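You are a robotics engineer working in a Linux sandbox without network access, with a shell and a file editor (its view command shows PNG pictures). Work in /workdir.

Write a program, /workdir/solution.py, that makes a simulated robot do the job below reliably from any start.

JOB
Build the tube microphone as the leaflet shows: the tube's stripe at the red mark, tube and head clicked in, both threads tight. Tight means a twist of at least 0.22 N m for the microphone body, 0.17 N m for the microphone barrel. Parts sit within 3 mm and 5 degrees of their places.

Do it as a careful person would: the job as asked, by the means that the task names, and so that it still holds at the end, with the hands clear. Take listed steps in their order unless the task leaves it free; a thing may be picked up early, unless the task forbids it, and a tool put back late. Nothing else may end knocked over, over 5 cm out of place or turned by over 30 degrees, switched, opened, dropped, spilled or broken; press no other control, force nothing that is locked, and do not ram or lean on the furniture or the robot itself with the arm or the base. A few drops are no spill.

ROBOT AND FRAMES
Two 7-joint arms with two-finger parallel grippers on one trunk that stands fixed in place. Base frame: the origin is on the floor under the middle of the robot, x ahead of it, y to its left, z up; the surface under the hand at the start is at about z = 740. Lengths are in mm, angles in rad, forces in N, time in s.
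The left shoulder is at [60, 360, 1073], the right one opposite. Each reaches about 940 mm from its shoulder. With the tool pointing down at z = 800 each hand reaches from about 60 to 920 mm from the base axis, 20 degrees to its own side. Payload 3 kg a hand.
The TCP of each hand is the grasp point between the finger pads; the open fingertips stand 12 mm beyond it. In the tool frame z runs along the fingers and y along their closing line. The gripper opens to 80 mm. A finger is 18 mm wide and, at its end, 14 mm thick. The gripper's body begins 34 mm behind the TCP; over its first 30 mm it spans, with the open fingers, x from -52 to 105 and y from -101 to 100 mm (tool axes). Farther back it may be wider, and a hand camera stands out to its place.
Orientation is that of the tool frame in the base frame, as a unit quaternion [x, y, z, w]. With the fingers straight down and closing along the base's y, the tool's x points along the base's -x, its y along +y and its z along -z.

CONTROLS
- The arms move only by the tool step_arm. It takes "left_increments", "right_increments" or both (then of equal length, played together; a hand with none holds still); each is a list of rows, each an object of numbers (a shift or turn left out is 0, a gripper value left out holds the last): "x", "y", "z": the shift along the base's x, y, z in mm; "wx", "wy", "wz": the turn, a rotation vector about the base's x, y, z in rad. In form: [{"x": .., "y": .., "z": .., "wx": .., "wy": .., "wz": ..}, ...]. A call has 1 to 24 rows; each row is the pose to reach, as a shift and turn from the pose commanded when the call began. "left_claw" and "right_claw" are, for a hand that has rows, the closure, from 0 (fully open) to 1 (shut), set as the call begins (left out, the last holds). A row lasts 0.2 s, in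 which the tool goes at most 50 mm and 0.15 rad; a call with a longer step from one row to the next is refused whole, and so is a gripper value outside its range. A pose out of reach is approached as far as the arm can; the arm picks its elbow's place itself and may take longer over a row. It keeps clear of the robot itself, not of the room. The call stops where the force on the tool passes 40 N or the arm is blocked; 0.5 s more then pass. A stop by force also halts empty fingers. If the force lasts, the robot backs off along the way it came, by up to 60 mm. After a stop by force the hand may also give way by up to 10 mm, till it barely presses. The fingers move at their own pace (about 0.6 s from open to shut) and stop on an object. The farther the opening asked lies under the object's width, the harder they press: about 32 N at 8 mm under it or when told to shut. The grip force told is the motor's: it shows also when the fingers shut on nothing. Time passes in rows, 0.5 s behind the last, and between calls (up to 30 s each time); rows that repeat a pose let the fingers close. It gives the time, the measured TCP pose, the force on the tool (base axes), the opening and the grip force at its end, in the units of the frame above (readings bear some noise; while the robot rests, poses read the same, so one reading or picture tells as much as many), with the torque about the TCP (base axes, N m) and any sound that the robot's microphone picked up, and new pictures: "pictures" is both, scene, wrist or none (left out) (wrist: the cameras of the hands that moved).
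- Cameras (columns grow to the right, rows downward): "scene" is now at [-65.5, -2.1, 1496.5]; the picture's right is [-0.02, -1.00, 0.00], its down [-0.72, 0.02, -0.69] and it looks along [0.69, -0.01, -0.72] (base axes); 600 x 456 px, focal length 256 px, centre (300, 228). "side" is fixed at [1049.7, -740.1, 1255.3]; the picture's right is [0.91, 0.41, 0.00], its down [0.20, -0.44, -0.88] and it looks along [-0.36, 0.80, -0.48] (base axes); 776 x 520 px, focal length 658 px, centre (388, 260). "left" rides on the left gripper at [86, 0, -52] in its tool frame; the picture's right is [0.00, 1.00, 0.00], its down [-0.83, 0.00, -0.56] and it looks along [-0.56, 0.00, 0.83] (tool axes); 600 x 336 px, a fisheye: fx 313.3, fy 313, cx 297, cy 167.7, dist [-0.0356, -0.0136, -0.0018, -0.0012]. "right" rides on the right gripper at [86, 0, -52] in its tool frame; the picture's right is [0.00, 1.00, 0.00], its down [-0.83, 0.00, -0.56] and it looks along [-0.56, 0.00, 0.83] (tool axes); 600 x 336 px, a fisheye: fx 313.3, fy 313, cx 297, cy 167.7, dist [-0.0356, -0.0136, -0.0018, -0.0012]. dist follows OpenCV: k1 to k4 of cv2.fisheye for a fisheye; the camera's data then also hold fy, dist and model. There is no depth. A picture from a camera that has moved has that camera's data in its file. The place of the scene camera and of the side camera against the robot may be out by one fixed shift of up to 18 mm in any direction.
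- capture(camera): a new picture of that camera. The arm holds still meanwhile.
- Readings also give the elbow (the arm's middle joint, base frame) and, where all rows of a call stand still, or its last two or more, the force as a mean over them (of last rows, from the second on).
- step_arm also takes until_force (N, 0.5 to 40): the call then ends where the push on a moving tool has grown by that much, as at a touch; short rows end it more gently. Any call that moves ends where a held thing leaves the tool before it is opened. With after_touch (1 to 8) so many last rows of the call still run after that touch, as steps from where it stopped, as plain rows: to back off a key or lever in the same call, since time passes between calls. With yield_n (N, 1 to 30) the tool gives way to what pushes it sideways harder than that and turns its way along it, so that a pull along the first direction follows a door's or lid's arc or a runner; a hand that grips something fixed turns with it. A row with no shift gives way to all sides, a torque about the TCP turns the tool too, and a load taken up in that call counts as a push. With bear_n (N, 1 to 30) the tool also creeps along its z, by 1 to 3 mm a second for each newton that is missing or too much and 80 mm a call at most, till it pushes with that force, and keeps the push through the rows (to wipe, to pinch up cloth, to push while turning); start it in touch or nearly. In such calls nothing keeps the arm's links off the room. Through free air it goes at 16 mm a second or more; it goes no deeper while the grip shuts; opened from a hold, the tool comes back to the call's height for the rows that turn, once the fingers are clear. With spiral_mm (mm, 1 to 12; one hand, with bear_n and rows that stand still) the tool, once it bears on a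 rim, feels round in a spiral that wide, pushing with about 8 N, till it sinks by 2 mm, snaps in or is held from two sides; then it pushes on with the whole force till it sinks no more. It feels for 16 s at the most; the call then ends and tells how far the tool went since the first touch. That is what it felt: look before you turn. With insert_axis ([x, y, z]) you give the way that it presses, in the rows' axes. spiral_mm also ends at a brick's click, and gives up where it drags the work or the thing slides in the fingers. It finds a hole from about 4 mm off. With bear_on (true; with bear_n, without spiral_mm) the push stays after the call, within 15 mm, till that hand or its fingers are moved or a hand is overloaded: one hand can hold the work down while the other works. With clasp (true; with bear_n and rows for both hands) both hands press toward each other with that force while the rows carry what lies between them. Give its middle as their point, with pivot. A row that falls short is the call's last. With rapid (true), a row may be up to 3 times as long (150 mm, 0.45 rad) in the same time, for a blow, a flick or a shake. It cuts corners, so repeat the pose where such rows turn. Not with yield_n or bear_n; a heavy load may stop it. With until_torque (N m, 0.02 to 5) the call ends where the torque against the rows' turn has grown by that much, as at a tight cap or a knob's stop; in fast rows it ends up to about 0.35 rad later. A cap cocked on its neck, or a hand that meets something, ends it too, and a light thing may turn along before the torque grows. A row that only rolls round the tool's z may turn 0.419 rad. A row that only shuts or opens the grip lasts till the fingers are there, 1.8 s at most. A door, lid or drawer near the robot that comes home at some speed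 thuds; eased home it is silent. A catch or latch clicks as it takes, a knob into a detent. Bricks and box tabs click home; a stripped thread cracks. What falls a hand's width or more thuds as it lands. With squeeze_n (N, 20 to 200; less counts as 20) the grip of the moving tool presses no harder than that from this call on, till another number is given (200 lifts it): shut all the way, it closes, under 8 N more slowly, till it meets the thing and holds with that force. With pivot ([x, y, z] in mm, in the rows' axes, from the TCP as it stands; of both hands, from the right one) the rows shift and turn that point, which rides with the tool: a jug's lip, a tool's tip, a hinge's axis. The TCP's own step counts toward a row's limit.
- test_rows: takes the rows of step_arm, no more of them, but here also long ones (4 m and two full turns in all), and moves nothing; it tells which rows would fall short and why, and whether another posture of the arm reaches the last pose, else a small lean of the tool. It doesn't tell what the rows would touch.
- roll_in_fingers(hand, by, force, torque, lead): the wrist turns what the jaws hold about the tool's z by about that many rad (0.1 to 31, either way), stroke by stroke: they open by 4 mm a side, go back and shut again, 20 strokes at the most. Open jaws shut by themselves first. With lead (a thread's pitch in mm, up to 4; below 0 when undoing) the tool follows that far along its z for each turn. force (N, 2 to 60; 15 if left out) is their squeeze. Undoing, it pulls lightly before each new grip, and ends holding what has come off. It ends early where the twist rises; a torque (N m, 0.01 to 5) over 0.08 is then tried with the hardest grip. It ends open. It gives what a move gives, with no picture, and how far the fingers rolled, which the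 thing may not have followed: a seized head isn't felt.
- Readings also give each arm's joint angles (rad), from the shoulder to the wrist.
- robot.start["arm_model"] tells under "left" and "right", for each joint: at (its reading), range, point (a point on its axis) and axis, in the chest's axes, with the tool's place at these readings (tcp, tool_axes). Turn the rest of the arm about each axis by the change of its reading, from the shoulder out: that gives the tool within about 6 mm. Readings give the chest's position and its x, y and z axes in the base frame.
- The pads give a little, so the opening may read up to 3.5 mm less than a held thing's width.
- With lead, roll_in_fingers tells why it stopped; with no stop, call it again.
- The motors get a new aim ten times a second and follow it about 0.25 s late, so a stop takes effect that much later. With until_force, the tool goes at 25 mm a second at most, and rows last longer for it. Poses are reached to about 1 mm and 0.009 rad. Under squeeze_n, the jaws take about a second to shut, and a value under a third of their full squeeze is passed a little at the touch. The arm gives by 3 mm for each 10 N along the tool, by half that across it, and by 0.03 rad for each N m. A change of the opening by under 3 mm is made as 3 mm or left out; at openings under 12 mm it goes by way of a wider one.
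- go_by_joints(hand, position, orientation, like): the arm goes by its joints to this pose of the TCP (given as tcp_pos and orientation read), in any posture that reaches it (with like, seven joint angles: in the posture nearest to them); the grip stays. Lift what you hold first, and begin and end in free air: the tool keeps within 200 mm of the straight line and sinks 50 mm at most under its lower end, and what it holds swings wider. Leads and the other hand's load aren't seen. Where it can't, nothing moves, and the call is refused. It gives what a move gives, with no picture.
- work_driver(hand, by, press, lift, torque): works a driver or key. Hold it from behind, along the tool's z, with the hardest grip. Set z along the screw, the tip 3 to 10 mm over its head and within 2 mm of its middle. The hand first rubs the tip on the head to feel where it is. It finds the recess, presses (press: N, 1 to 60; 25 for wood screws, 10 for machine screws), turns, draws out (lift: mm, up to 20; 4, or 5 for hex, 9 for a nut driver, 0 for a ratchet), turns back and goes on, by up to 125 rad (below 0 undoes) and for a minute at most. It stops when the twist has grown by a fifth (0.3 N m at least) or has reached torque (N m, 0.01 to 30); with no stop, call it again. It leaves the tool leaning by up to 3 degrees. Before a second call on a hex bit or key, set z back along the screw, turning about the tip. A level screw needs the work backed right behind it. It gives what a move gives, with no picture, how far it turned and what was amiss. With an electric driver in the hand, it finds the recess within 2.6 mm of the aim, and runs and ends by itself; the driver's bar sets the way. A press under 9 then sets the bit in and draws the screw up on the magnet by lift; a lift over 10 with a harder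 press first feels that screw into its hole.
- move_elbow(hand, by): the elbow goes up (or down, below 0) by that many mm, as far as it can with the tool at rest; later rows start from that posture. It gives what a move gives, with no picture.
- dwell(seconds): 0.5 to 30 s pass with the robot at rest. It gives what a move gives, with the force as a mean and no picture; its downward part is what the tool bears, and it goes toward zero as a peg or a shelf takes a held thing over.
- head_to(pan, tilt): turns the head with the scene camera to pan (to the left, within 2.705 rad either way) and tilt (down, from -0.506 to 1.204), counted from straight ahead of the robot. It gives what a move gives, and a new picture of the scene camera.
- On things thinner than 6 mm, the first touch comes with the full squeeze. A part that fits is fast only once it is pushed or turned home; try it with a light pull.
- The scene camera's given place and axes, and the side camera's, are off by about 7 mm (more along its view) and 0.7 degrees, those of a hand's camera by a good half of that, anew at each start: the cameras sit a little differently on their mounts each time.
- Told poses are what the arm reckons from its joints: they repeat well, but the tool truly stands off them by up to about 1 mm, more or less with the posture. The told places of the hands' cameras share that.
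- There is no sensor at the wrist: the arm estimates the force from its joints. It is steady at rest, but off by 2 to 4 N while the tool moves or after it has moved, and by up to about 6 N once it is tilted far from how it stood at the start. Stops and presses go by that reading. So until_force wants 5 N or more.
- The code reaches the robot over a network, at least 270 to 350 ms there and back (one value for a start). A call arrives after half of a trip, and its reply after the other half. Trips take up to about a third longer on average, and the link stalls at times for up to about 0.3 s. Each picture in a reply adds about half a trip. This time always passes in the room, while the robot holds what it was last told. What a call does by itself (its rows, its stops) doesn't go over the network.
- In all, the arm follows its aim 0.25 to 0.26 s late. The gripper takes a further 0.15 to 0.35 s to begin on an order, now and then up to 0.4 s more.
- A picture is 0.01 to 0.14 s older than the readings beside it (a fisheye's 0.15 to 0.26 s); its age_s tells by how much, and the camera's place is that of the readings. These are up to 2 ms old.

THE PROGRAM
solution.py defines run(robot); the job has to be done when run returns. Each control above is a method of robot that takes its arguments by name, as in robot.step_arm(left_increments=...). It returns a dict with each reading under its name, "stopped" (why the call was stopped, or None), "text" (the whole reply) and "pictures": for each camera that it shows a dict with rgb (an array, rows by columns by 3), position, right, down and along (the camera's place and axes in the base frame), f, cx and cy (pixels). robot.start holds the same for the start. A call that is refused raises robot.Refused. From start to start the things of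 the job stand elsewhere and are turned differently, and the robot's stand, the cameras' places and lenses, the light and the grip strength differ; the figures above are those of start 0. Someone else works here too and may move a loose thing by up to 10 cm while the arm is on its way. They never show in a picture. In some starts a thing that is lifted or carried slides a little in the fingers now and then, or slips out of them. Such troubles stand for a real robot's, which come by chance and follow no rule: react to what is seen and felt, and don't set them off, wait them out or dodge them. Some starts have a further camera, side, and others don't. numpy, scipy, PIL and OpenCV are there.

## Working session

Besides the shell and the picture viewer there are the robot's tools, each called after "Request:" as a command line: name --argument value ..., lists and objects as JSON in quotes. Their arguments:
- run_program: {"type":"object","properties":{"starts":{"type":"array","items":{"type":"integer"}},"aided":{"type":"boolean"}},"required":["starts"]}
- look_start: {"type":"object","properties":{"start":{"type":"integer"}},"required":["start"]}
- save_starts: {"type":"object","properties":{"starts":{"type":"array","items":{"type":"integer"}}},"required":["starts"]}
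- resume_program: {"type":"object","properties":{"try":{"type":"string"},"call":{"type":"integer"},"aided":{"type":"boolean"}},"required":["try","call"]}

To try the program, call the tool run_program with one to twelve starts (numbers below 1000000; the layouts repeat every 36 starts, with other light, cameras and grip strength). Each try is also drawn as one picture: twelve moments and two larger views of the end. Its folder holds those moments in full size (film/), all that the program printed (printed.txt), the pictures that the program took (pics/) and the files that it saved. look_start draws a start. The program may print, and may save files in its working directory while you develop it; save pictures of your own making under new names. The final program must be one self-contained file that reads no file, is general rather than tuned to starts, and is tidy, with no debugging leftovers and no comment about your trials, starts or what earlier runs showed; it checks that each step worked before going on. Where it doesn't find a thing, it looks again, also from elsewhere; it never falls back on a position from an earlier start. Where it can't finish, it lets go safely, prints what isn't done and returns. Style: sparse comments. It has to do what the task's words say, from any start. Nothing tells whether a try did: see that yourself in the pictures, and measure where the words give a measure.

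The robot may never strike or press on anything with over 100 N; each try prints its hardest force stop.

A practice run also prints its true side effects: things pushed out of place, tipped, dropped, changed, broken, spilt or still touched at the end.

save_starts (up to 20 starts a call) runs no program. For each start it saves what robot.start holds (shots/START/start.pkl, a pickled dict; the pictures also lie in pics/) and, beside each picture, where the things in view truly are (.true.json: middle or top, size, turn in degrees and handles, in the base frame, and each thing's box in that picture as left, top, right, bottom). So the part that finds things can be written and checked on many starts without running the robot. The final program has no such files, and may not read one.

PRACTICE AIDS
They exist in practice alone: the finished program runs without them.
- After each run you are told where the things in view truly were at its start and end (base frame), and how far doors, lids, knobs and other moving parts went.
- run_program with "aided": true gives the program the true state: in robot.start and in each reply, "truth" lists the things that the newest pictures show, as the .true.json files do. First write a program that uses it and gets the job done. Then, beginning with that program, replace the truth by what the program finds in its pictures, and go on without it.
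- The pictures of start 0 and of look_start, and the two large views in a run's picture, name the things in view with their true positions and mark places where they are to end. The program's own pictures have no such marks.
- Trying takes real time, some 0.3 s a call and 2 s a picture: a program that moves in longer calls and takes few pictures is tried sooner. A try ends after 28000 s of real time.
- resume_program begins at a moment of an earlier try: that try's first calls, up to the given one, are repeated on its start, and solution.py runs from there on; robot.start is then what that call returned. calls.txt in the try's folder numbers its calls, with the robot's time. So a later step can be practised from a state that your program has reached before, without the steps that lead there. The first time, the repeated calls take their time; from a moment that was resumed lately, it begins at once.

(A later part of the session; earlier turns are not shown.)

```bash
cd /workdir/dev; cat j_site.py k_build.py
```

```text
# ---------------------------------------------------------------- choosing where to build

# What each part sits on, where, and how far above that it enters.
SEATS = {"washer": ("foot", STUD, 25), "body": ("foot", STUD @ shift(z=14), 11), "tube": ("body", shift(z=48), 14),
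         "ring": ("tube", shift(z=16), 42), "barrel": ("body", shift(z=26), 80), "head": ("barrel", shift(z=140.4), 10),
         "shield": ("foot", SLOT @ shift(z=-18), 18)}
SOLE = lattice(np.linspace(-85, 85, 9), np.linspace(-55, 55, 6), (0,), 0)[:, :3]


class Planner(Hands):
    def seat(self, name):
        base, offset, _ = SEATS[name]
        return self.things[base] @ offset

    def users(self, name, least=0.5):
        """The hands that reach the seat of this part, turned any way that the job may need."""
        def rate(hand, base, yaws, heights):
            paths = [[self.things["foot"] @ base @ grasp(height, yaw) for height in heights] for yaw in yaws]
            return self.plan(hand, paths, 80, skip=(OTHER[hand], "foot", name, *LOOSE))[0]

        if name == "shield":
            return [hand for hand in HANDS if rate(hand, SLOT, YAWS[6::12], (260, 195)).max() > least + 0.5]
        return [hand for hand in HANDS if rate(hand, STUD, YAWS[::2], (245, 120, 15)).min() > least]

    def beyond(self, hand, points):
        return np.clip(np.hypot(*(points - self.arms[hand].shoulder).T[:2]) - 740, 0, 60)

    def detours(self, foot):
        """How many parts would have to be moved before they can be used, with the foot at this pose."""
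        kept, self.things = self.things, {**self.things, "foot": foot}
        users = self.users("body", 1)
        if users and self.best_grasp("shield", self.users("shield", 1)):
            count = 0
            for name in SEATS:
                count += name in LOOSE and name in kept and not self.best_grasp(name, users)
                self.things[name] = self.seat(name)
        else:  # of no use, but nearer is a step on the way
            count = 10 + min(self.beyond(hand, (foot @ STUD)[:3, 3]) for hand in HANDS) / 20
        self.things = kept
        return count

    def foot_sites(self):
        """Free poses for the foot, the likeliest first."""
        here = self.things["foot"]
        sites = np.array([shift(x, y, TABLE) @ spin(Z, yaw)
                          for x in range(400, 801, 20) for y in range(-300, 301, 20) for yaw in YAWS[::2]])
        room = self.room((SOLE + 10 * Z) @ sites[:, :3, :3].mT + sites[:, None, :3, 3], "foot").min(1)
        sites, room = sites[room > 20], room[room > 20]
        studs, slots = (sites @ STUD)[:, :3, 3], (sites @ SLOT)[:, :3, 3]
        merit = (np.minimum(room, 40) + 0.6 * np.minimum(self.room(studs, "foot"), 150)
                 - sum(self.beyond(hand, studs) for hand in HANDS)
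                 - self.beyond("left" if self.things["rack"][1, 3] > 0 else "right", slots))
        apart = lambda T: np.linalg.norm(sites[:, :3, 3] - T[:3, 3], axis=1) + 40 * (1 - sites[:, :3, 0] @ T[:3, 0])
        site = here
        for thrift in (0.1, 0.25, 0.6) * 12:
            merit[apart(site) < 30] = -np.inf
            site = sites[np.argmax(merit - thrift * apart(here))]
            yield site

    def foot_way(self, site):
        """The foot's poses on a clear way to a site, in two legs. Empty if there is none.

        It is too heavy to be lifted over things by its stud.
        """
        start, end = self.things["foot"] @ STUD, site @ STUD
        bends = np.random.default_rng(0).normal(0, (60, 60, 0.7), (60, 3)) * np.linspace(0, 1, 60)[:, None] ** 0.5
        for x, y, angle in bends:
            via = moved(blend(start, end, 0.5) @ spin(Z, angle), (x, y, 0))
            way = [blend(A, B, share) @ inv(STUD) for A, B in ((start, via), (via, end)) for share in np.linspace(0, 1, 6)]
            room = self.room(np.array([put(T, SOLE + 8 * Z) for T in way]), "foot").min(1)
            if room.min() > min(room[0] - 1, 12):
                return way
        return []

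    def foot_grasp(self, way):
        grasps, options = end_grasps("foot", (0, 0.25, 0.5)), []
        paths = [backed(way[0] @ g.pose, 80, 0) + [moved(T @ g.pose, 5 * Z) for T in way[1::2]] for g in grasps]
        for hand in HANDS:
            scores, postures = self.plan(hand, paths, 10 + PLAY, skip=(OTHER[hand], "foot"))
            options += [(score - g.cost, Choice(hand, g, 10 + PLAY, q))
                        for score, g, q in zip(scores, grasps, postures) if score > -np.inf]
        return max(options, key=lambda option: option[0])[1] if options else None

    def foot_move(self):
        """A better site for the foot with the grasp to bring it there, or None."""
        needed = sum(name in self.things and not self.best_grasp(name, HANDS) for name in LOOSE)
        least, move = self.detours(self.things["foot"]), None
        for site in self.foot_sites() if least > needed else ():
            way = self.foot_way(site)
            cost = self.detours(site) + 0.1 + gap(site, way[0]) / 2000 if way else np.inf
            choice = cost < least and self.foot_grasp(way)
            if choice:
                least, move = cost, (site, choice)
            if least < needed + 0.4:
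                break
        return move

    def carry_foot(self, hand, site):
        G = inv(self.held[hand][1])
        self.things["foot"] = self.at[hand] @ inv(G)
        try:
            way = self.foot_way(site)
            for T in way[:1] + way[5::6]:
                stopped = self.step(hand, moved(T @ G, 12 * Z), 60)["stopped"]  # the arm sags by most of this
                if stopped:
                    raise Trouble(stopped)
        finally:
            if hand in self.held:
                self.step(hand, moved(self.at[hand], (TABLE + G[2, 3] - 4 - self.at[hand][2, 3]) * Z), 20, until_force=15)
                self.let_go(hand, 80)
        if not self.sight(hand, "foot"):
            raise Trouble("the foot isn't where it was set down")

    def place_foot(self):
        """Brings the foot to where the hands can build on it."""
        for _ in range(4):
            move = self.foot_move()
            if not move:
                return
            site, choice = move
            if self.pick("foot", choice):
                self.carry_foot(choice.hand, site)


# ---------------------------------------------------------------- building

# How far above its seat a part may stand once it has entered, before it is pushed or screwed home.
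ENTERED = {"washer": 4, "body": 8.5, "tube": 5.5, "ring": 34, "barrel": 9, "head": 8, "shield": 4}
CLICKS = ("tube", "head")
# Where the fingertips can press on a part: its top, and their opening.
TOPS = {"washer": (14, 20), "tube": (58, 0), "ring": (12, 31), "head": (24.6, 0), "shield": (220, 0)}
TWIST = {"body": 0.35, "barrel": 0.27}
DEGREES = np.radians(np.arange(360))
AROUND = np.c_[np.cos(DEGREES), np.sin(DEGREES), 0 * DEGREES]


def peak(profile):
    """Angle and height of the highest narrow peak in a profile round a circle."""
    best = sum(np.roll(profile, k) for k in range(-3, 4)).argmax()
    near = np.arange(-12, 13)
    values = np.roll(profile, -best)[near]
    weights = np.maximum(values - values.max() / 2, 1e-9)
    return np.radians(best + weights @ near / weights.sum()), values.max()


def base_profile(view, T):
    """Paleness round the tube's base, where it faces the camera."""
    points = put(T, 16.4 * AROUND[:, None] + np.linspace(3, 13, 11)[:, None] * Z)
    facing = (unit(view.eye - points[:, 5]) * (AROUND @ T[:3, :3].T)).sum(1) > 0.4
    pale = np.percentile(sample(view.logs, view.project(points))[..., 1:].mean(-1), 25, axis=1)
    return np.ma.array(pale - np.median(pale[facing]), mask=~facing)


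def stripe_in(profiles):
    """A glint stays put while the tube turns, so the stripe is what all pictures agree on."""
    profiles = np.ma.array(profiles)
    return peak((profiles.min(0) + np.ma.median(profiles, 0)).filled(0) / 2)


class Builder(Planner):
    def __init__(self, robot):
        super().__init__(robot)
        self.built = ["foot"]

    def sight_work(self, view, others=()):
        """Moves what is built to where the picture shows it."""
        foot = self.things["foot"]
        work = Group(*[Placed(inv(foot) @ self.things[name], solid) for name in self.built for solid in SHAPES[name].solids])
        T, share = fit(work, foot, [view], (3, 3, 0.3, 1e-4, 1e-4, 0.02), others=[*others, *self.known(*self.built)])
        if share < 0.3:
            raise FootMoved("the foot isn't where it was")
        for name in self.built:
            self.things[name] = T @ inv(foot) @ self.things[name]

    def set_on(self, hand):
        """Lines the held part up over its seat, and lowers it till it has entered."""
        name, grip = self.held[hand]
        entry = SEATS[name][2]
        yaws = {"tube": (0,), "shield": (0, np.pi)}.get(name, YAWS)
        goal = lambda yaw, lift: moved(self.seat(name) @ spin(Z, yaw) @ inv(self.held[hand][1]), lift * Z)
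        self.park(OTHER[hand])
        paths = [[goal(yaw, lift) for lift in (entry + 30, entry, 0)] for yaw in yaws]
        scores, postures = self.plan(hand, paths, self.widths[hand] + PLAY, skip=(name,))
        if scores.max() == -np.inf:
            raise Trouble(f"the {hand} arm can't set the {name} on")
        best = np.argmax(scores - (name in THREADS) * 0.1 * abs(postures[:, 6] - self.arms[hand].middle))
        yaw = yaws[best]
        self.travel(hand, postures[best])
        for lift in (entry + 12, entry + 5, entry + 5):
            view = self.look(hand)
            self.check_load(hand, view)
            self.sight_work(view, [(view.tool @ self.held[hand][1], SHAPES[name])])
            self.glide(hand, goal(yaw, lift), 40)
        # Pinched, the ring is oval and would jam on the glass. Let go on the tube's top, it slides down by itself.
        self.step(hand, goal(yaw, 30 if name == "ring" else -2), 15, until_force=7)
        if self.height(hand) > ENTERED[name] and name != "ring":
            self.step(hand, self.at[hand], rest=2, bear_n=10, spiral_mm=3, insert_axis=[0, 0, -1])
        if self.height(hand) > ENTERED[name] or name == "barrel" and not self.snapped:
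            self.glide(hand, goal(yaw, entry + 20), 30)
            raise Trouble(f"the {name} doesn't go on")

    def height(self, hand):
        """How far the held part is above its seat."""
        name, grip = self.held[hand]
        return (self.told(hand) @ grip)[2, 3] - self.seat(name)[2, 3]

    def click_in(self, hand, name):
        for force in (26, 38):
            if not self.snapped:
                self.step(hand, moved(self.at[hand], -(ENTERED[name] + 0.3 * force) * Z), 4, until_force=force)
        if not self.snapped:
            self.glide(hand, moved(self.at[hand], 35 * Z), 30)
            raise Trouble(f"the {name} doesn't click in")

    def tamp(self, name):
        """Presses a part that has entered home with the fingertips. Tells which hand did it."""
        top, opening = TOPS[name]
        goal = lambda yaw, lift: self.seat(name) @ grasp(top + 12 + lift, yaw)
        paths = [[goal(yaw, lift) for lift in (ENTERED[name] + 50, 3)] for yaw in YAWS]
        hand = max(self.empty_hands(), key=lambda hand: self.plan(hand, paths, opening, skip=(OTHER[hand], name))[0].max())
        self.park(OTHER[hand])
        self.jaws(hand, opening)
        yaw = YAWS[self.go(hand, paths, skip=(name,))]
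        self.sight_work(self.look(hand))
        self.glide(hand, goal(yaw, ENTERED[name] + 8))
        self.step(hand, goal(yaw, -5), 15, until_force=10)
        if name in CLICKS:
            self.click_in(hand, name)
        self.glide(hand, goal(yaw, 50))
        self.jaws(hand, 80)
        return hand

    def twist(self, hand):
        """Turns the tool on a little, and gives the torque about it."""
        self.step(hand, self.at[hand] @ spin(Z, 0.028), rest=1)
        return self.reading[f"{hand}_moment"][2]

    def tighten(self, hand, width):
        """Tells whether a twist well over the one asked for was reached. Single readings are too noisy for that."""
        arm = self.arms[hand]
        self.glide(hand, self.at[hand] @ spin(Z, min(arm.side * (self.joints(hand)[6] - arm.middle) + 1.2, 0)))
        idle, twists = np.mean([self.twist(hand) for _ in range(5)]), [0] * 6
        self.jaws(hand, 0)
        tight = False
        while not tight and len(twists) < 46:
            twists.append(self.twist(hand) - idle)
            tight = twists[-1] > 0.7 or min(twists[-2:]) > 0.43 or np.mean(twists[-6:]) > 0.36
        self.jaws(hand, width + PLAY)
        return tight

    def screw_on(self, hand):
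        name, grip = self.held.pop(hand)
        self.things[name] = rolled_like(self.seat(name), self.at[hand] @ grip)
        for turns in (2.5, 2.5, 1, 1, 1):
            stopped = self.call("roll_in_fingers", hand=hand, by=2 * np.pi * turns, force=15, torque=TWIST[name], lead=1.5)["stopped"]
            self.at[hand] = self.told(hand)
            if (stopped or turns == 1) and self.tighten(hand, self.widths[hand]):
                return
        self.let_go(hand)
        raise Trouble(f"the {name} doesn't get tight")

    def roll_wrist(self, hand, angle):
        goal = np.r_[self.joints(hand)[:6], angle]
        if self.clearance(hand, line(self.joints(hand), goal, 0.1), self.opening(hand), self.held[hand]).min() < 0:
            raise Trouble(f"there is no room to turn the {hand} wrist")
        self.swing(hand, goal)

    def inspect(self, hand):
        """Turns the held part before the other hand's camera, to learn its tilt and where the tube's stripe is."""
        if gap(*self.at.values()) > 200:
            self.face(hand)
        arm, (name, grip), now = self.arms[hand], self.held[hand], self.joints(hand)[6]
        rolls = np.linspace(arm.low[6] + 0.15, arm.high[6] - 0.15, 9)
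        rolls = rolls if now < arm.middle else rolls[::-1]
        tilts, weights, profiles = [], [], []
        for roll in rolls if name == "tube" else [now + np.pi / 2 * np.sign(arm.middle - now)]:
            self.roll_wrist(hand, roll)
            view, T = self.watch(hand)
            tilts.append(rotvec((inv(self.at[hand]) @ T @ inv(grip))[:3, :3])[1])
            weights.append((self.at[hand][:3, 1] @ view.tool[:3, 2]) ** 2)
            profiles.append(base_profile(view, T))
        grip = spin(Y, np.average(tilts, weights=weights)) @ grip
        if name == "tube":
            angle, strength = stripe_in(profiles)
            if strength < 0.25:
                raise Trouble("the tube's stripe isn't to be seen")
            grip = grip @ spin(Z, angle)
        self.held[hand] = name, grip

    def find_mark(self, view):
        """Sets the built body's x through its red mark."""
        T, others = self.things["body"], self.known("body")
        T, _ = fit(SHAPES["body"], T, [view], (2, 2, 1, 1e-4, 1e-4, 1e-4), others=others)
        points = put(T, AROUND[:, None] * np.linspace(13, 18, 6)[:, None] + 48 * Z)
        redness = (sample(view.logs, view.project(points)) @ (1, -1, 0)).mean(1)
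        angle, strength = peak(redness - np.median(redness))
        if strength < 0.2:
            raise Trouble("the body's red mark isn't to be seen")
        self.things["body"], _ = fit(SHAPES["body"], T @ spin(Z, angle), [view], (1, 1, 0.5, 1e-4, 1e-4, 0.03),
                                     others=others)

    def stands_at(self, name, view, spread, doubt):
        """How far above its seat the picture shows a part that isn't held; infinite if it isn't there."""
        self.sight_work(view)
        seat = rolled_like(self.seat(name), self.things.get(name, UPRIGHT)) if name in ROUND else self.seat(name)
        T, share = fit(SHAPES[name], seat, [view], (1, 1, spread, 0.01, 0.01, 1e-4), others=self.known(name))
        return T[2, 3] - seat[2, 3] if self.note(name, T, share, doubt) else np.inf

    def fit_new(self, name):
        """Brings a part from the table to its seat. Tells which hand did it."""
        hand = self.take(name, self.users(name))
        if name in SIDE_GRIP and name in ROUND:
            self.inspect(hand)
        self.set_on(hand)
        if name in THREADS:
            self.screw_on(hand)
        elif name in CLICKS:
            self.click_in(hand, name)
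        elif name != "ring":
            self.step(hand, moved(self.at[hand], -8 * Z), 8, until_force=10)
        self.let_go(hand)
        return hand

    def fit_again(self, name):
        """Drives home a part that has entered its seat. Tells which hand did it."""
        if name not in THREADS:
            return self.tamp(name)
        choice = self.best_grasp(name, HANDS)
        if not choice or not self.pick(name, choice):
            raise Trouble(f"no hand can take hold of the {name} again")
        self.screw_on(choice.hand)
        self.let_go(choice.hand)
        return choice.hand

    def add(self, name):
        """Takes one step of the leaflet, from wherever the part is by now."""
        if name == "barrel" and not self.snapped:  # the tube was heard to come out
            self.empty()
            self.tamp("tube")
        entered = name in self.things and gap(self.things[name], self.seat(name)) < ENTERED[name]
        view = self.look(self.fit_again(name) if entered else self.fit_new(name))
        if self.stands_at(name, view, 4, 0.25) > 4.5:
            raise Trouble(f"the {name} doesn't sit in its place")
        if name == "body":
            self.find_mark(view)
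        if name == "barrel":
            self.snapped = False  # from here on the sounds are the head's
        if name == "shield" and not self.snapped:
            self.tamp("head")
        self.built.append(name)

    def find_work(self):
        on_foot = {part: inv(self.things["foot"]) @ self.things[part] for part in self.built}
        last = self.things["foot"]
        self.find(["foot"])
        foot = self.things.setdefault("foot", last)
        self.things.update({part: foot @ T for part, T in on_foot.items()})

    def on_seat(self, name):
        view = self.peer(put(self.seat(name), END_GRIP[name][0] * Z), 70)
        return self.stands_at(name, view, SEATS[name][2] / 3 + 2, 0.25 if name == "washer" else 0.45) < np.inf

    def regroup(self, name, doubt_foot):
        """Finds out where things are after a step that failed."""
        last = [*self.at.values(), *([self.things[name]] if name in self.things else [])]
        by_seat = name in SEATS and min(np.hypot(*(T - self.seat(name))[:2, 3]) for T in last) < 40
        for hand in self.empty_hands():
            path = backed(self.at[hand], 0, 50)
            if self.at[hand][2, 3] < TABLE + 150 and self.plan(hand, [path[1:]], self.opening(hand), from_here=True)[0][0] > -np.inf:
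                self.glide(hand, path[1])
        if doubt_foot:
            self.find_work()
        if self.held or by_seat and self.on_seat(name):
            return
        self.find(["rack", "shield"] if name == "shield" else [part for part in LOOSE if part not in self.built])
        if "tube" not in self.built:
            self.study_tube()
        if name not in self.things and not by_seat:
            self.on_seat(name)

    def persist(self, name, action):
        trouble = None
        for attempt in range(8):
            try:
                if trouble:
                    self.regroup(name, name == "foot" or isinstance(trouble, FootMoved) or attempt == 3)
                return action()
            except Trouble as caught:
                trouble = caught
                print(f"Trouble with the {name}: {trouble}.")
        raise Trouble(f"the {name} couldn't be put in place")

    def build(self):
        self.survey()
        self.persist("foot", self.place_foot)
        for name in SEATS:
            self.persist(name, lambda: self.add(name))

    def withdraw(self):
        self.empty()
        for hand in HANDS:
            self.park(hand)


def run(robot):
    job = Builder(robot)
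    for action in (job.build, job.withdraw):
        try:
            action()
        except Trouble as trouble:
            print(f"Stopped: {trouble}.")
    missing = [name for name in SEATS if name not in job.built]
    print(f"Not fitted: {', '.join(missing)}." if missing else "The microphone is built.")
```

```bash
cd /workdir/dev; cat z_debug.py main.py main_r.py build.sh resume.sh lg.sh sv.py ED.py all.sh; ls; ls ../runs | tail -20
```

```text
# ================================================================ DEBUG (dev only)
import pickle, time, re, copy
np.set_printoptions(precision=2, suppress=True, linewidth=200)
DBG = dict(n=0, views=[], log=None, truth={}, t0=time.time())
def dlog(*a):
    if DBG['log'] is None: DBG['log'] = open('log.txt', 'w')
    print(f"[{DBG['n']}]", *a, file=DBG['log'], flush=True)
_call = Rig.call
def _dcall(self, control, **k):
    r = _call(self, control, **k)
    DBG['n'] += 1
    hand = k.get('hand') or k.get('camera') or ('left' if 'left_increments' in k else 'right')
    opts = {a: (round(b, 2) if isinstance(b, float) else b) for a, b in k.items() if not a.endswith('increments') and a not in ('position', 'like', 'orientation', 'hand', 'camera')}
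    rows = k.get(hand + '_increments')
    way = np.array([rows[-1].get(c, 0) for c in ('x', 'y', 'z', 'wx', 'wy', 'wz')]) if rows else ''
    extra = [l for l in r['text'].split('\n') if not re.match(r'(left_|right_|time_s|chest|head pan)', l)] if control != 'capture' else []
    g = self.reading
    if not DBG.get('quiet') or r['stopped']: dlog(f"t{g['time_s']:.0f}", control, hand, way, opts, '->', np.array(g[hand + '_tcp_pos']), 'F', np.array(g[hand + '_ft_force']), 'M', np.array(g[hand + '_moment']), 'w', g[hand + '_grip_width'], g[hand + '_finger_force'], re.sub(r"\w+ joints allow[^]]*]|the commanded pose.*|stops so far: \d+, the hardest at \d+ N", '', ' '.join(extra)))
    for t in r.get('truth', ()):
        DBG['truth'][t['name']] = t
    return r
Rig.call = _dcall
_look = Rig.look
def _dlook(self, hand):
    v = _look(self, hand)
    v.n, v.fits = DBG['n'], []
    DBG['views'].append(dict(n=v.n, hand=hand, picture=v.picture, mount=v.mount, opening=v.opening, cast=v.cast, fits=v.fits,
                             things=dict(self.things), held=dict(self.held), at=dict(self.at), truth=dict(DBG['truth'])))
    return v
Rig.look = _dlook
_fit = fit
def fit(shape, T, views, freedom, frame=None, others=()):
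    R, share = _fit(shape, T, views, freedom, frame, others)
    axes = np.eye(3) if frame is None else frame[:3, :3]
    if len(views) == 1 and hasattr(views[0], 'fits'):
        name = next((n for n, s in SHAPES.items() if s is shape), 'group')
        v = views[0]
        v.fits.append((name, R, share, v.project(put(R, visible_outline(v, shape, R, others)[0])), __import__('sys')._getframe(1).f_code.co_name))
        if v.fits[-1][-1] != 'settle':
            dlog('   fit', name, v.fits[-1][-1], f'{share:.2f}', 'at', R[:3, 3], 'moved', (R[:3, 3] - T[:3, 3]) @ axes, np.degrees(rotvec(R[:3, :3] @ T[:3, :3].T) @ axes))
    return R, share
def _wrap(cls, name, show=lambda self, r, a: ''):
    f = getattr(cls, name)
    def g(self, *a, **k):
        r = f(self, *a, **k)
        dlog('  ', name, *[x for x in a if isinstance(x, str)], show(self, r, a))
        return r
    setattr(cls, name, g)
_P = lambda T: f"{T[:3, 3]} hd {np.degrees(bearing(T[:, 2 if T[2, 2] < .99 else 0])):.0f} tilt {np.degrees(np.arccos(np.clip(T[2, 2], -1, 1))):.0f}"
_wrap(Search, 'best', lambda s, r, a: f'{s.name} q {r[1]:.2f} {_P(r[0])}')
_wrap(Scout, 'spot', lambda s, r, a: f'{r} {_P(s.things[a[0]])}')
_wrap(Hands, 'choose', lambda s, r, a: r and f'{r.hand} w{r.grasp.width} cost {r.grasp.cost:.2f}')
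_stripe = stripe_in
def stripe_in(p):
    r = _stripe(p); dlog('   stripe', np.degrees(r[0]).round(1), round(r[1], 2), [(round(np.degrees(a)), round(float(b), 2)) for a, b in (peak(x.filled(0)) for x in p)]); return r
def TR(name):
    t = DBG['truth'].get({'foot':'microphone foot','washer':'shock washer','ring':'tube damper ring','body':'microphone body','tube':'microphone tube','barrel':'microphone barrel','head':'capsule head','shield':'pop shield'}[name])
    return t and f"TRUE {name} {t['centre']} yaw {t['yaw']} tilt {t['tilt']} z {t['foot_top_z']}"
def checkpoint(job, tag):
    dlog('CHECKPOINT', tag)
    pickle.dump({k: v for k, v in job.__dict__.items() if k not in ('robot', 'reading', 'fences')} | dict(n=DBG['n'], fence_ends=[b.ends for b in job.fences], reading={k: v for k, v in job.reading.items() if k != 'pictures'}, arms=None, model={k: job.reading.get(k) for k in ('arm_model', 'chest position')}), open(f'cp_{DBG["n"]}_{tag}.pkl', 'wb'))
def restore(robot, cls, blob):
    import base64
    st = pickle.loads(base64.b64decode(blob))
    robot.start.update({k: v for k, v in st['model'].items() if k not in robot.start})
    job = cls(robot); DBG['n'] = st.pop('n')
    job.fences = [Box(*e) for e in st.pop('fence_ends')]
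    for k in ('arms', 'model', 'reading'): st.pop(k)
    job.__dict__.update(st)
    return job
def dump():
    for d in DBG['views']:
        d['picture'] = dict(d['picture'])
        d['picture']['rgb'] = cv2.imencode('.png', d['picture']['rgb'])[1]
    pickle.dump(DBG['views'], open('views.pkl', 'wb'))
    print('calls', DBG['n'], 'real', round(time.time() - DBG['t0']))

_wrap(Builder, 'height', lambda s, r, a: f'{s.held[a[0]][0]} {r:.1f}')
_wrap(Builder, 'stands_at', lambda s, r, a: f'{r:.1f} {TR(a[0])}')
_wrap(Planner, 'foot_move', lambda s, r, a: r and f'{_P(s.things["foot"])} -> {_P(r[0])} {r[1].hand} {r[1].grasp.cost:.2f}')
_wrap(Hands, 'put_down'); _wrap(Hands, 'hand_over')
_tw = Builder.twist
def _twist(self, hand):
    DBG['quiet'] = True; r = _tw(self, hand); DBG['quiet'] = False; DBG.setdefault('tw', []).append(r); return r
Builder.twist = _twist
_wrap(Builder, 'tighten', lambda s, r, a: f"{r} {DBG.pop('tw')}")
_persist = Builder.persist
def _dpersist(self, name, action):
    checkpoint(self, name); _persist(self, name, action); dlog('DONE', name)
Builder.persist = _dpersist
_print = print
def print(*a, **k):
    if 'file' not in k: dlog('PRINT', *a); _print(f"[{DBG['n']}]", *a)
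    else: _print(*a, **k)
_run = run
def run(robot):
    try: _run(robot)
    finally: dump()
def run(robot):
    job = restore(robot, Builder, BLOB)
    self = job
    try:
        hand = job.take("ring", job.users("ring"))
        name, grip = self.held[hand]
        entry = SEATS[name][2]
        goal = lambda yaw, lift: moved(self.seat(name) @ spin(Z, yaw) @ inv(self.held[hand][1]), lift * Z)
        self.park(OTHER[hand])
        paths = [[goal(yaw, lift) for lift in (entry + 30, entry, 0)] for yaw in YAWS]
        scores, postures = self.plan(hand, paths, self.widths[hand] + PLAY, skip=(name,))
        best = np.argmax(scores); yaw = YAWS[best]
        self.travel(hand, postures[best])
        for lift in (entry + 12, entry + 5, entry + 5):
            view = self.look(hand)
            self.check_load(hand, view)
            self.sight_work(view, [(view.tool @ self.held[hand][1], SHAPES[name])])
            self.glide(hand, goal(yaw, lift), 40)
        self.step(hand, goal(yaw, 30), 15, until_force=7)
        self.look(hand); print(TR("ring"), TR("tube"))
        G = goal(yaw, 0)
        self.open_up(hand)
        self.look(hand); print(TR("ring"), TR("tube"))
        self.glide(hand, moved(G, 50 * Z))
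        self.look(hand); print(TR("ring"), TR("tube"))
        self.jaws(hand, 31)
        self.step(hand, moved(G, 8 * Z), 15, until_force=12)
        self.look(hand); print(TR("ring"), TR("tube"))
        self.glide(hand, moved(G, 70 * Z))
        self.look(hand); print(TR("ring"), TR("tube"))
    finally:
        dump()
#!/bin/bash
# usage: build.sh main.py   (with debug layer);  build.sh  (final)
cd /workdir
if [ -n "$1" ]; then cat dev/[a-y]_*.py dev/z_debug.py "$@" > solution.py; else cat dev/[a-y]_*.py > solution.py; fi
python3 -m py_compile solution.py
#!/bin/bash
# usage: resume.sh main.py checkpoint.pkl
cd /workdir; dev/build.sh $1; echo "BLOB='$(base64 -w0 $2)'" >> solution.py
#!/bin/bash
# lg.sh run [from] [to] : short log
d=$(ls -d /workdir/runs/*$1 | tail -1)
awk -F'[][]' -v a=${2:-0} -v b=${3:-99999} '$2>=a && $2<=b' $d/log.txt | grep -v "go_by_joints.*[0-9] *$" | grep -v "step_arm.*{} ->.*[0-9] *$" | grep -v "capture" | sed -E 's/ M \[[^]]*\]//; s/\[0\. 0\. 0\. 0\. 0\. 0\.\] //; s/the force on the tool changed by as much as was asked/felt/; s/ +/ /g' | cut -c1-${W:-330}
"""sv.py run_dir n1 n2 ... : show logged views with fits. n:x0,y0,x1,y1 crops"""
exec(open('/workdir/dev/dv.py').read())
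def load(run):
    run=sorted(glob.glob(f'/workdir/runs/*{run}'))[-1]; out={}
    for d in pickle.load(open(run+'/views.pkl','rb')):
        d['picture']['rgb']=cv2.imdecode(d['picture']['rgb'],1)
        v=View(d['picture'],d['mount']); v.tool=v.told@inv(CAMERA); v.blockers=[(v.tool,hand_solid(d['opening']))]
        v.__dict__.update({k:d[k] for k in('n','hand','opening','cast','fits','things','held','at','truth')}); out[d['n']]=v
    return out
def show(v,box=None,s=1,fits=True,gamma=0.7):
    im=(255*(v.picture['rgb'][...,::-1]/255)**gamma).astype('uint8')
    x0,y0,x1,y1=box or (0,0,*v.size)
    im=cv2.resize(im[y0:y1,x0:x1],None,fx=s,fy=s,interpolation=cv2.INTER_CUBIC)
    last={}
    for f in v.fits if fits else ():
        k=f[0],f[4]
        if f[4]!='settle' or k not in last or f[2]>last[k][2]: last[k]=f
    for i,f in enumerate(last.values()):
        for u in f[3]: cv2.circle(im,tuple(int(k) for k in ((u-(x0,y0)+.5)*s-.5)*16),10,[(0,255,255),(255,0,255),(255,255,0)][i%3],-1,cv2.LINE_AA,4)
    return im
if __name__=='__main__':
    os.system('rm -f /tmp/a.png')
    ims=[];lab=[];box=None;s=1;cols=2;fits=True
    for a in sys.argv[1:]:
        if a.startswith('r'): V=load('start'+a[1:] if '_' not in a else a[1:])
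        elif a.startswith('b'): box=tuple(map(int,a[1:].split(','))) if a[1:] else None
        elif a.startswith('s'): s=float(a[1:])
        elif a.startswith('c'): cols=int(a[1:])
        elif a=='n': fits=not fits
        else: ims.append(show(V[int(a)],box,s,fits)); lab.append(a)
    mont(ims,cols,labels=lab)
def sub(path, old, new):
    s=open(path).read()
    assert s.count(old)==1, (path, old, s.count(old))
    open(path,'w').write(s.replace(old,new))
def span(path, a, b, new):
    s=open(path).read(); i=s.index(a); j=s.index(b,i) if b else len(s)
    open(path,'w').write(s[:i]+new+s[j:])
#!/bin/bash
# all.sh script [starts...]
f=$1; shift; L=("$@"); [ ${#L[@]} = 0 ] && L=($(seq 0 35))
printf '%s\n' "${L[@]}" | OMP_NUM_THREADS=1 OPENBLAS_NUM_THREADS=1 xargs -P2 -n2 python3 $f | sort -n -s
ED.py
Tfind.py
a_head.py
all.sh
b_solids.py
base0.py
build.sh
c_fit.py
d_parts.py
dv.py
e_find.py
ev.py
f_arm.py
g_rig.py
h_scout.py
headings.pkl
i_hands.py
j_site.py
k_build.py
kin0.py
lg.sh
main.py
main_a.py
main_b.py
main_close.py
main_full.py
main_r.py
main_survey.py
mock.py
mont.py
mounts.pkl
off.py
old
resume.sh
sv.py
top.py
truth.py
z_debug.py
015_start83
016_start83
017_start83
018_start83
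019_start83
020_start108
020_start109
020_start110
020_start111
020_start112
020_start113
021_start113
022_start144
022_start145
022_start147
022_start148
022_start150
022_start151
022_start152
022_start153
```

```bash
cd /workdir/dev; W=230 ./lg.sh 022_start145 335 470; cat ../runs/022_start145/printed.txt | tail -30
```

```text
[335] t732 step_arm right {'right_claw': 0.48} -> [709.1 -26.3 858.6] F [-0.1 1.2 0. ] w 41.4 0.0 
[337] fit group sight_work 0.66 at [702.91 4.42 739.52] moved [ 0.33 0.89 -0.12] [ 0. -0. -0.08]
[337] fit tube stands_at 0.48 at [709.44 -25.5 822.07] moved [-0.37 -0.43 1. ] [ 0.02 -0.09 0. ]
[337] stands_at tube 1.0 TRUE tube [709.0, -25.0, 843.0] yaw -121.0 tilt 0 z [807.0, 879.0]
[337] DONE tube
[337] CHECKPOINT ring
[337] choose ring left w39 cost 0.00
[340] t742 step_arm left {'left_claw': 0.31} -> [ 399.7 520.2 1130.1] F [-0.8 0.1 1. ] w 55.1 0.0 
[345] spot ring True [491.58 207.66 740. ] hd 0 tilt 0
[348] spot ring True [491.7 207.8 740. ] hd 0 tilt 0
[352] t757 step_arm left [ 0. -0. -25. 0. 0. 0.] {'until_force': 12} -> [492.6 207. 753.6] F [-0.3 0.2 1.5] w 55.1 0.1 
[353] t759 step_arm left {'left_claw': 0.56} -> [492.6 207. 753.3] F [-0.3 0. 1.5] w 35.5 1.9 
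[360] fit ring <genexpr> 0.43 at [709.18 -24.55 909.87] moved [-0.71 -0.01 0.11] [0. 0. 0.]
[360] fit ring <genexpr> 0.42 at [710. -24.57 909.12] moved [-1.53 -0.01 0.86] [-0. 0.1 -0. ]
[360] fit group sight_work 0.67 at [702.78 4.96 739.35] moved [-0.13 0.53 -0.17] [-0. -0. 0.19]
[362] fit ring <genexpr> 0.35 at [709.87 -25.22 891.46] moved [-0.13 0. 0.11] [ 0. 0. -0.]
[362] fit ring <genexpr> 0.48 at [712.36 -25.26 890.11] moved [-2.61 -0.01 1.45] [ 0. -1.85 0. ]
[362] fit group sight_work 0.70 at [702.37 4.86 739.4 ] moved [-0.41 -0.1 0.04] [-0. -0. -0.15]
[364] fit ring <genexpr> 0.53 at [709.22 -24.55 885.39] moved [-0.11 -0. 0.07] [ 0. -0. 0.]
[364] fit ring <genexpr> 0.51 at [709.57 -24.57 885.09] moved [-0.48 -0.02 0.36] [-0. -0.12 -0. ]
[364] fit group sight_work 0.71 at [702.4 5.19 739.24] moved [ 0.03 0.33 -0.16] [-0. -0. -0.]
[366] t780 step_arm left [ 0. 0. -17. 0. 0. 0.] {'until_force': 7} -> [707. -25.2 882.7] F [1.8 0.2 4.2] w 38.1 17.6 
[366] height left ring 30.0
[366] height left ring 30.0
[367] t781 step_arm left {'left_claw': 0.36} -> [706.8 -26.1 881.8] F [-0.9 1.5 3.1] w 51.1 0.0 
[369] fit group sight_work 0.68 at [702.64 4.83 739.18] moved [ 0.25 -0.36 -0.06] [-0. -0. 0.06]
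[369] fit ring stands_at 0.46 at [710.49 -24.84 848.2 ] moved [ 1.22 0.24 10.47] [-0.02 0.08 0. ]
[369] stands_at ring 10.5 TRUE ring [708.0, -25.0, 870.0] yaw 98.0 tilt 19 z [858.0, 882.0]
[369] PRINT Trouble with the ring: the ring doesn't sit in its place.
[371] fit group sight_work 0.73 at [702.22 5.03 739.09] moved [-0.43 0.2 -0.09] [ 0. -0. -0.11]
[371] fit ring stands_at 0.24 at [708.51 -24.65 805.67] moved [ -0.27 0.25 -31.98] [-0. 0. -0.]
[371] stands_at ring inf TRUE ring [708.0, -25.0, 870.0] yaw 98.0 tilt 19 z [858.0, 882.0]
[393] best ring q 0.11 [ 690. -165.64 740. ] hd 0 tilt 0
[416] best ring q 0.08 [703.08 112.07 740. ] hd -0 tilt 0
[416] PRINT Trouble with the ring: the ring isn't to be seen.
[439] best ring q 0.11 [705.25 112.49 740. ] hd -0 tilt 0
[462] best ring q 0.09 [705.8 111.98 740. ] hd -0 tilt 0
[464] fit group sight_work 0.73 at [702.64 3.59 739.19] moved [ 0.42 -1.44 0.1 ] [-0. -0. 0.33]
[464] fit ring stands_at 0.59 at [709.59 -26.34 805.68] moved [ 0.21 -0.04 -32.06] [-0.01 0. 0. ]
[464] stands_at ring -32.1 TRUE ring [708.0, -25.0, 870.0] yaw 98.0 tilt 19 z [858.0, 882.0]
[465] t986 step_arm right {'right_claw': 0.61} -> [709. -24.8 920.7] F [-0.2 1.7 -0.1] w 30.3 0.1 
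[467] fit group sight_work 0.72 at [702.6 4.05 739.22] moved [-0.04 0.46 0.03] [-0. -0. 0.01]
[469] t992 step_arm right [ -0.14 0. -47. 0. 0. 0. ] {'until_force': 10} -> [710.6 -25. 886.3] F [-0.4 1.8 1.2] w 30.7 1.2 heard: pop stopped in row 10 (right hand): felt; 
[470] t993 step_arm right [-0.51 -1.07 25.45 -0. 0.01 -0. ] {} -> [709.2 -26.9 911.1] F [-1.3 0.2 -1.8] w 30.3 0.1 heard: snap
[35] Trouble with the foot: the foot isn't where it was.
[222] Trouble with the body: the foot isn't where it was.
[369] Trouble with the ring: the ring doesn't sit in its place.
[416] Trouble with the ring: the ring isn't to be seen.
[616] The microphone is built.
[616] calls 616 real 1492
```

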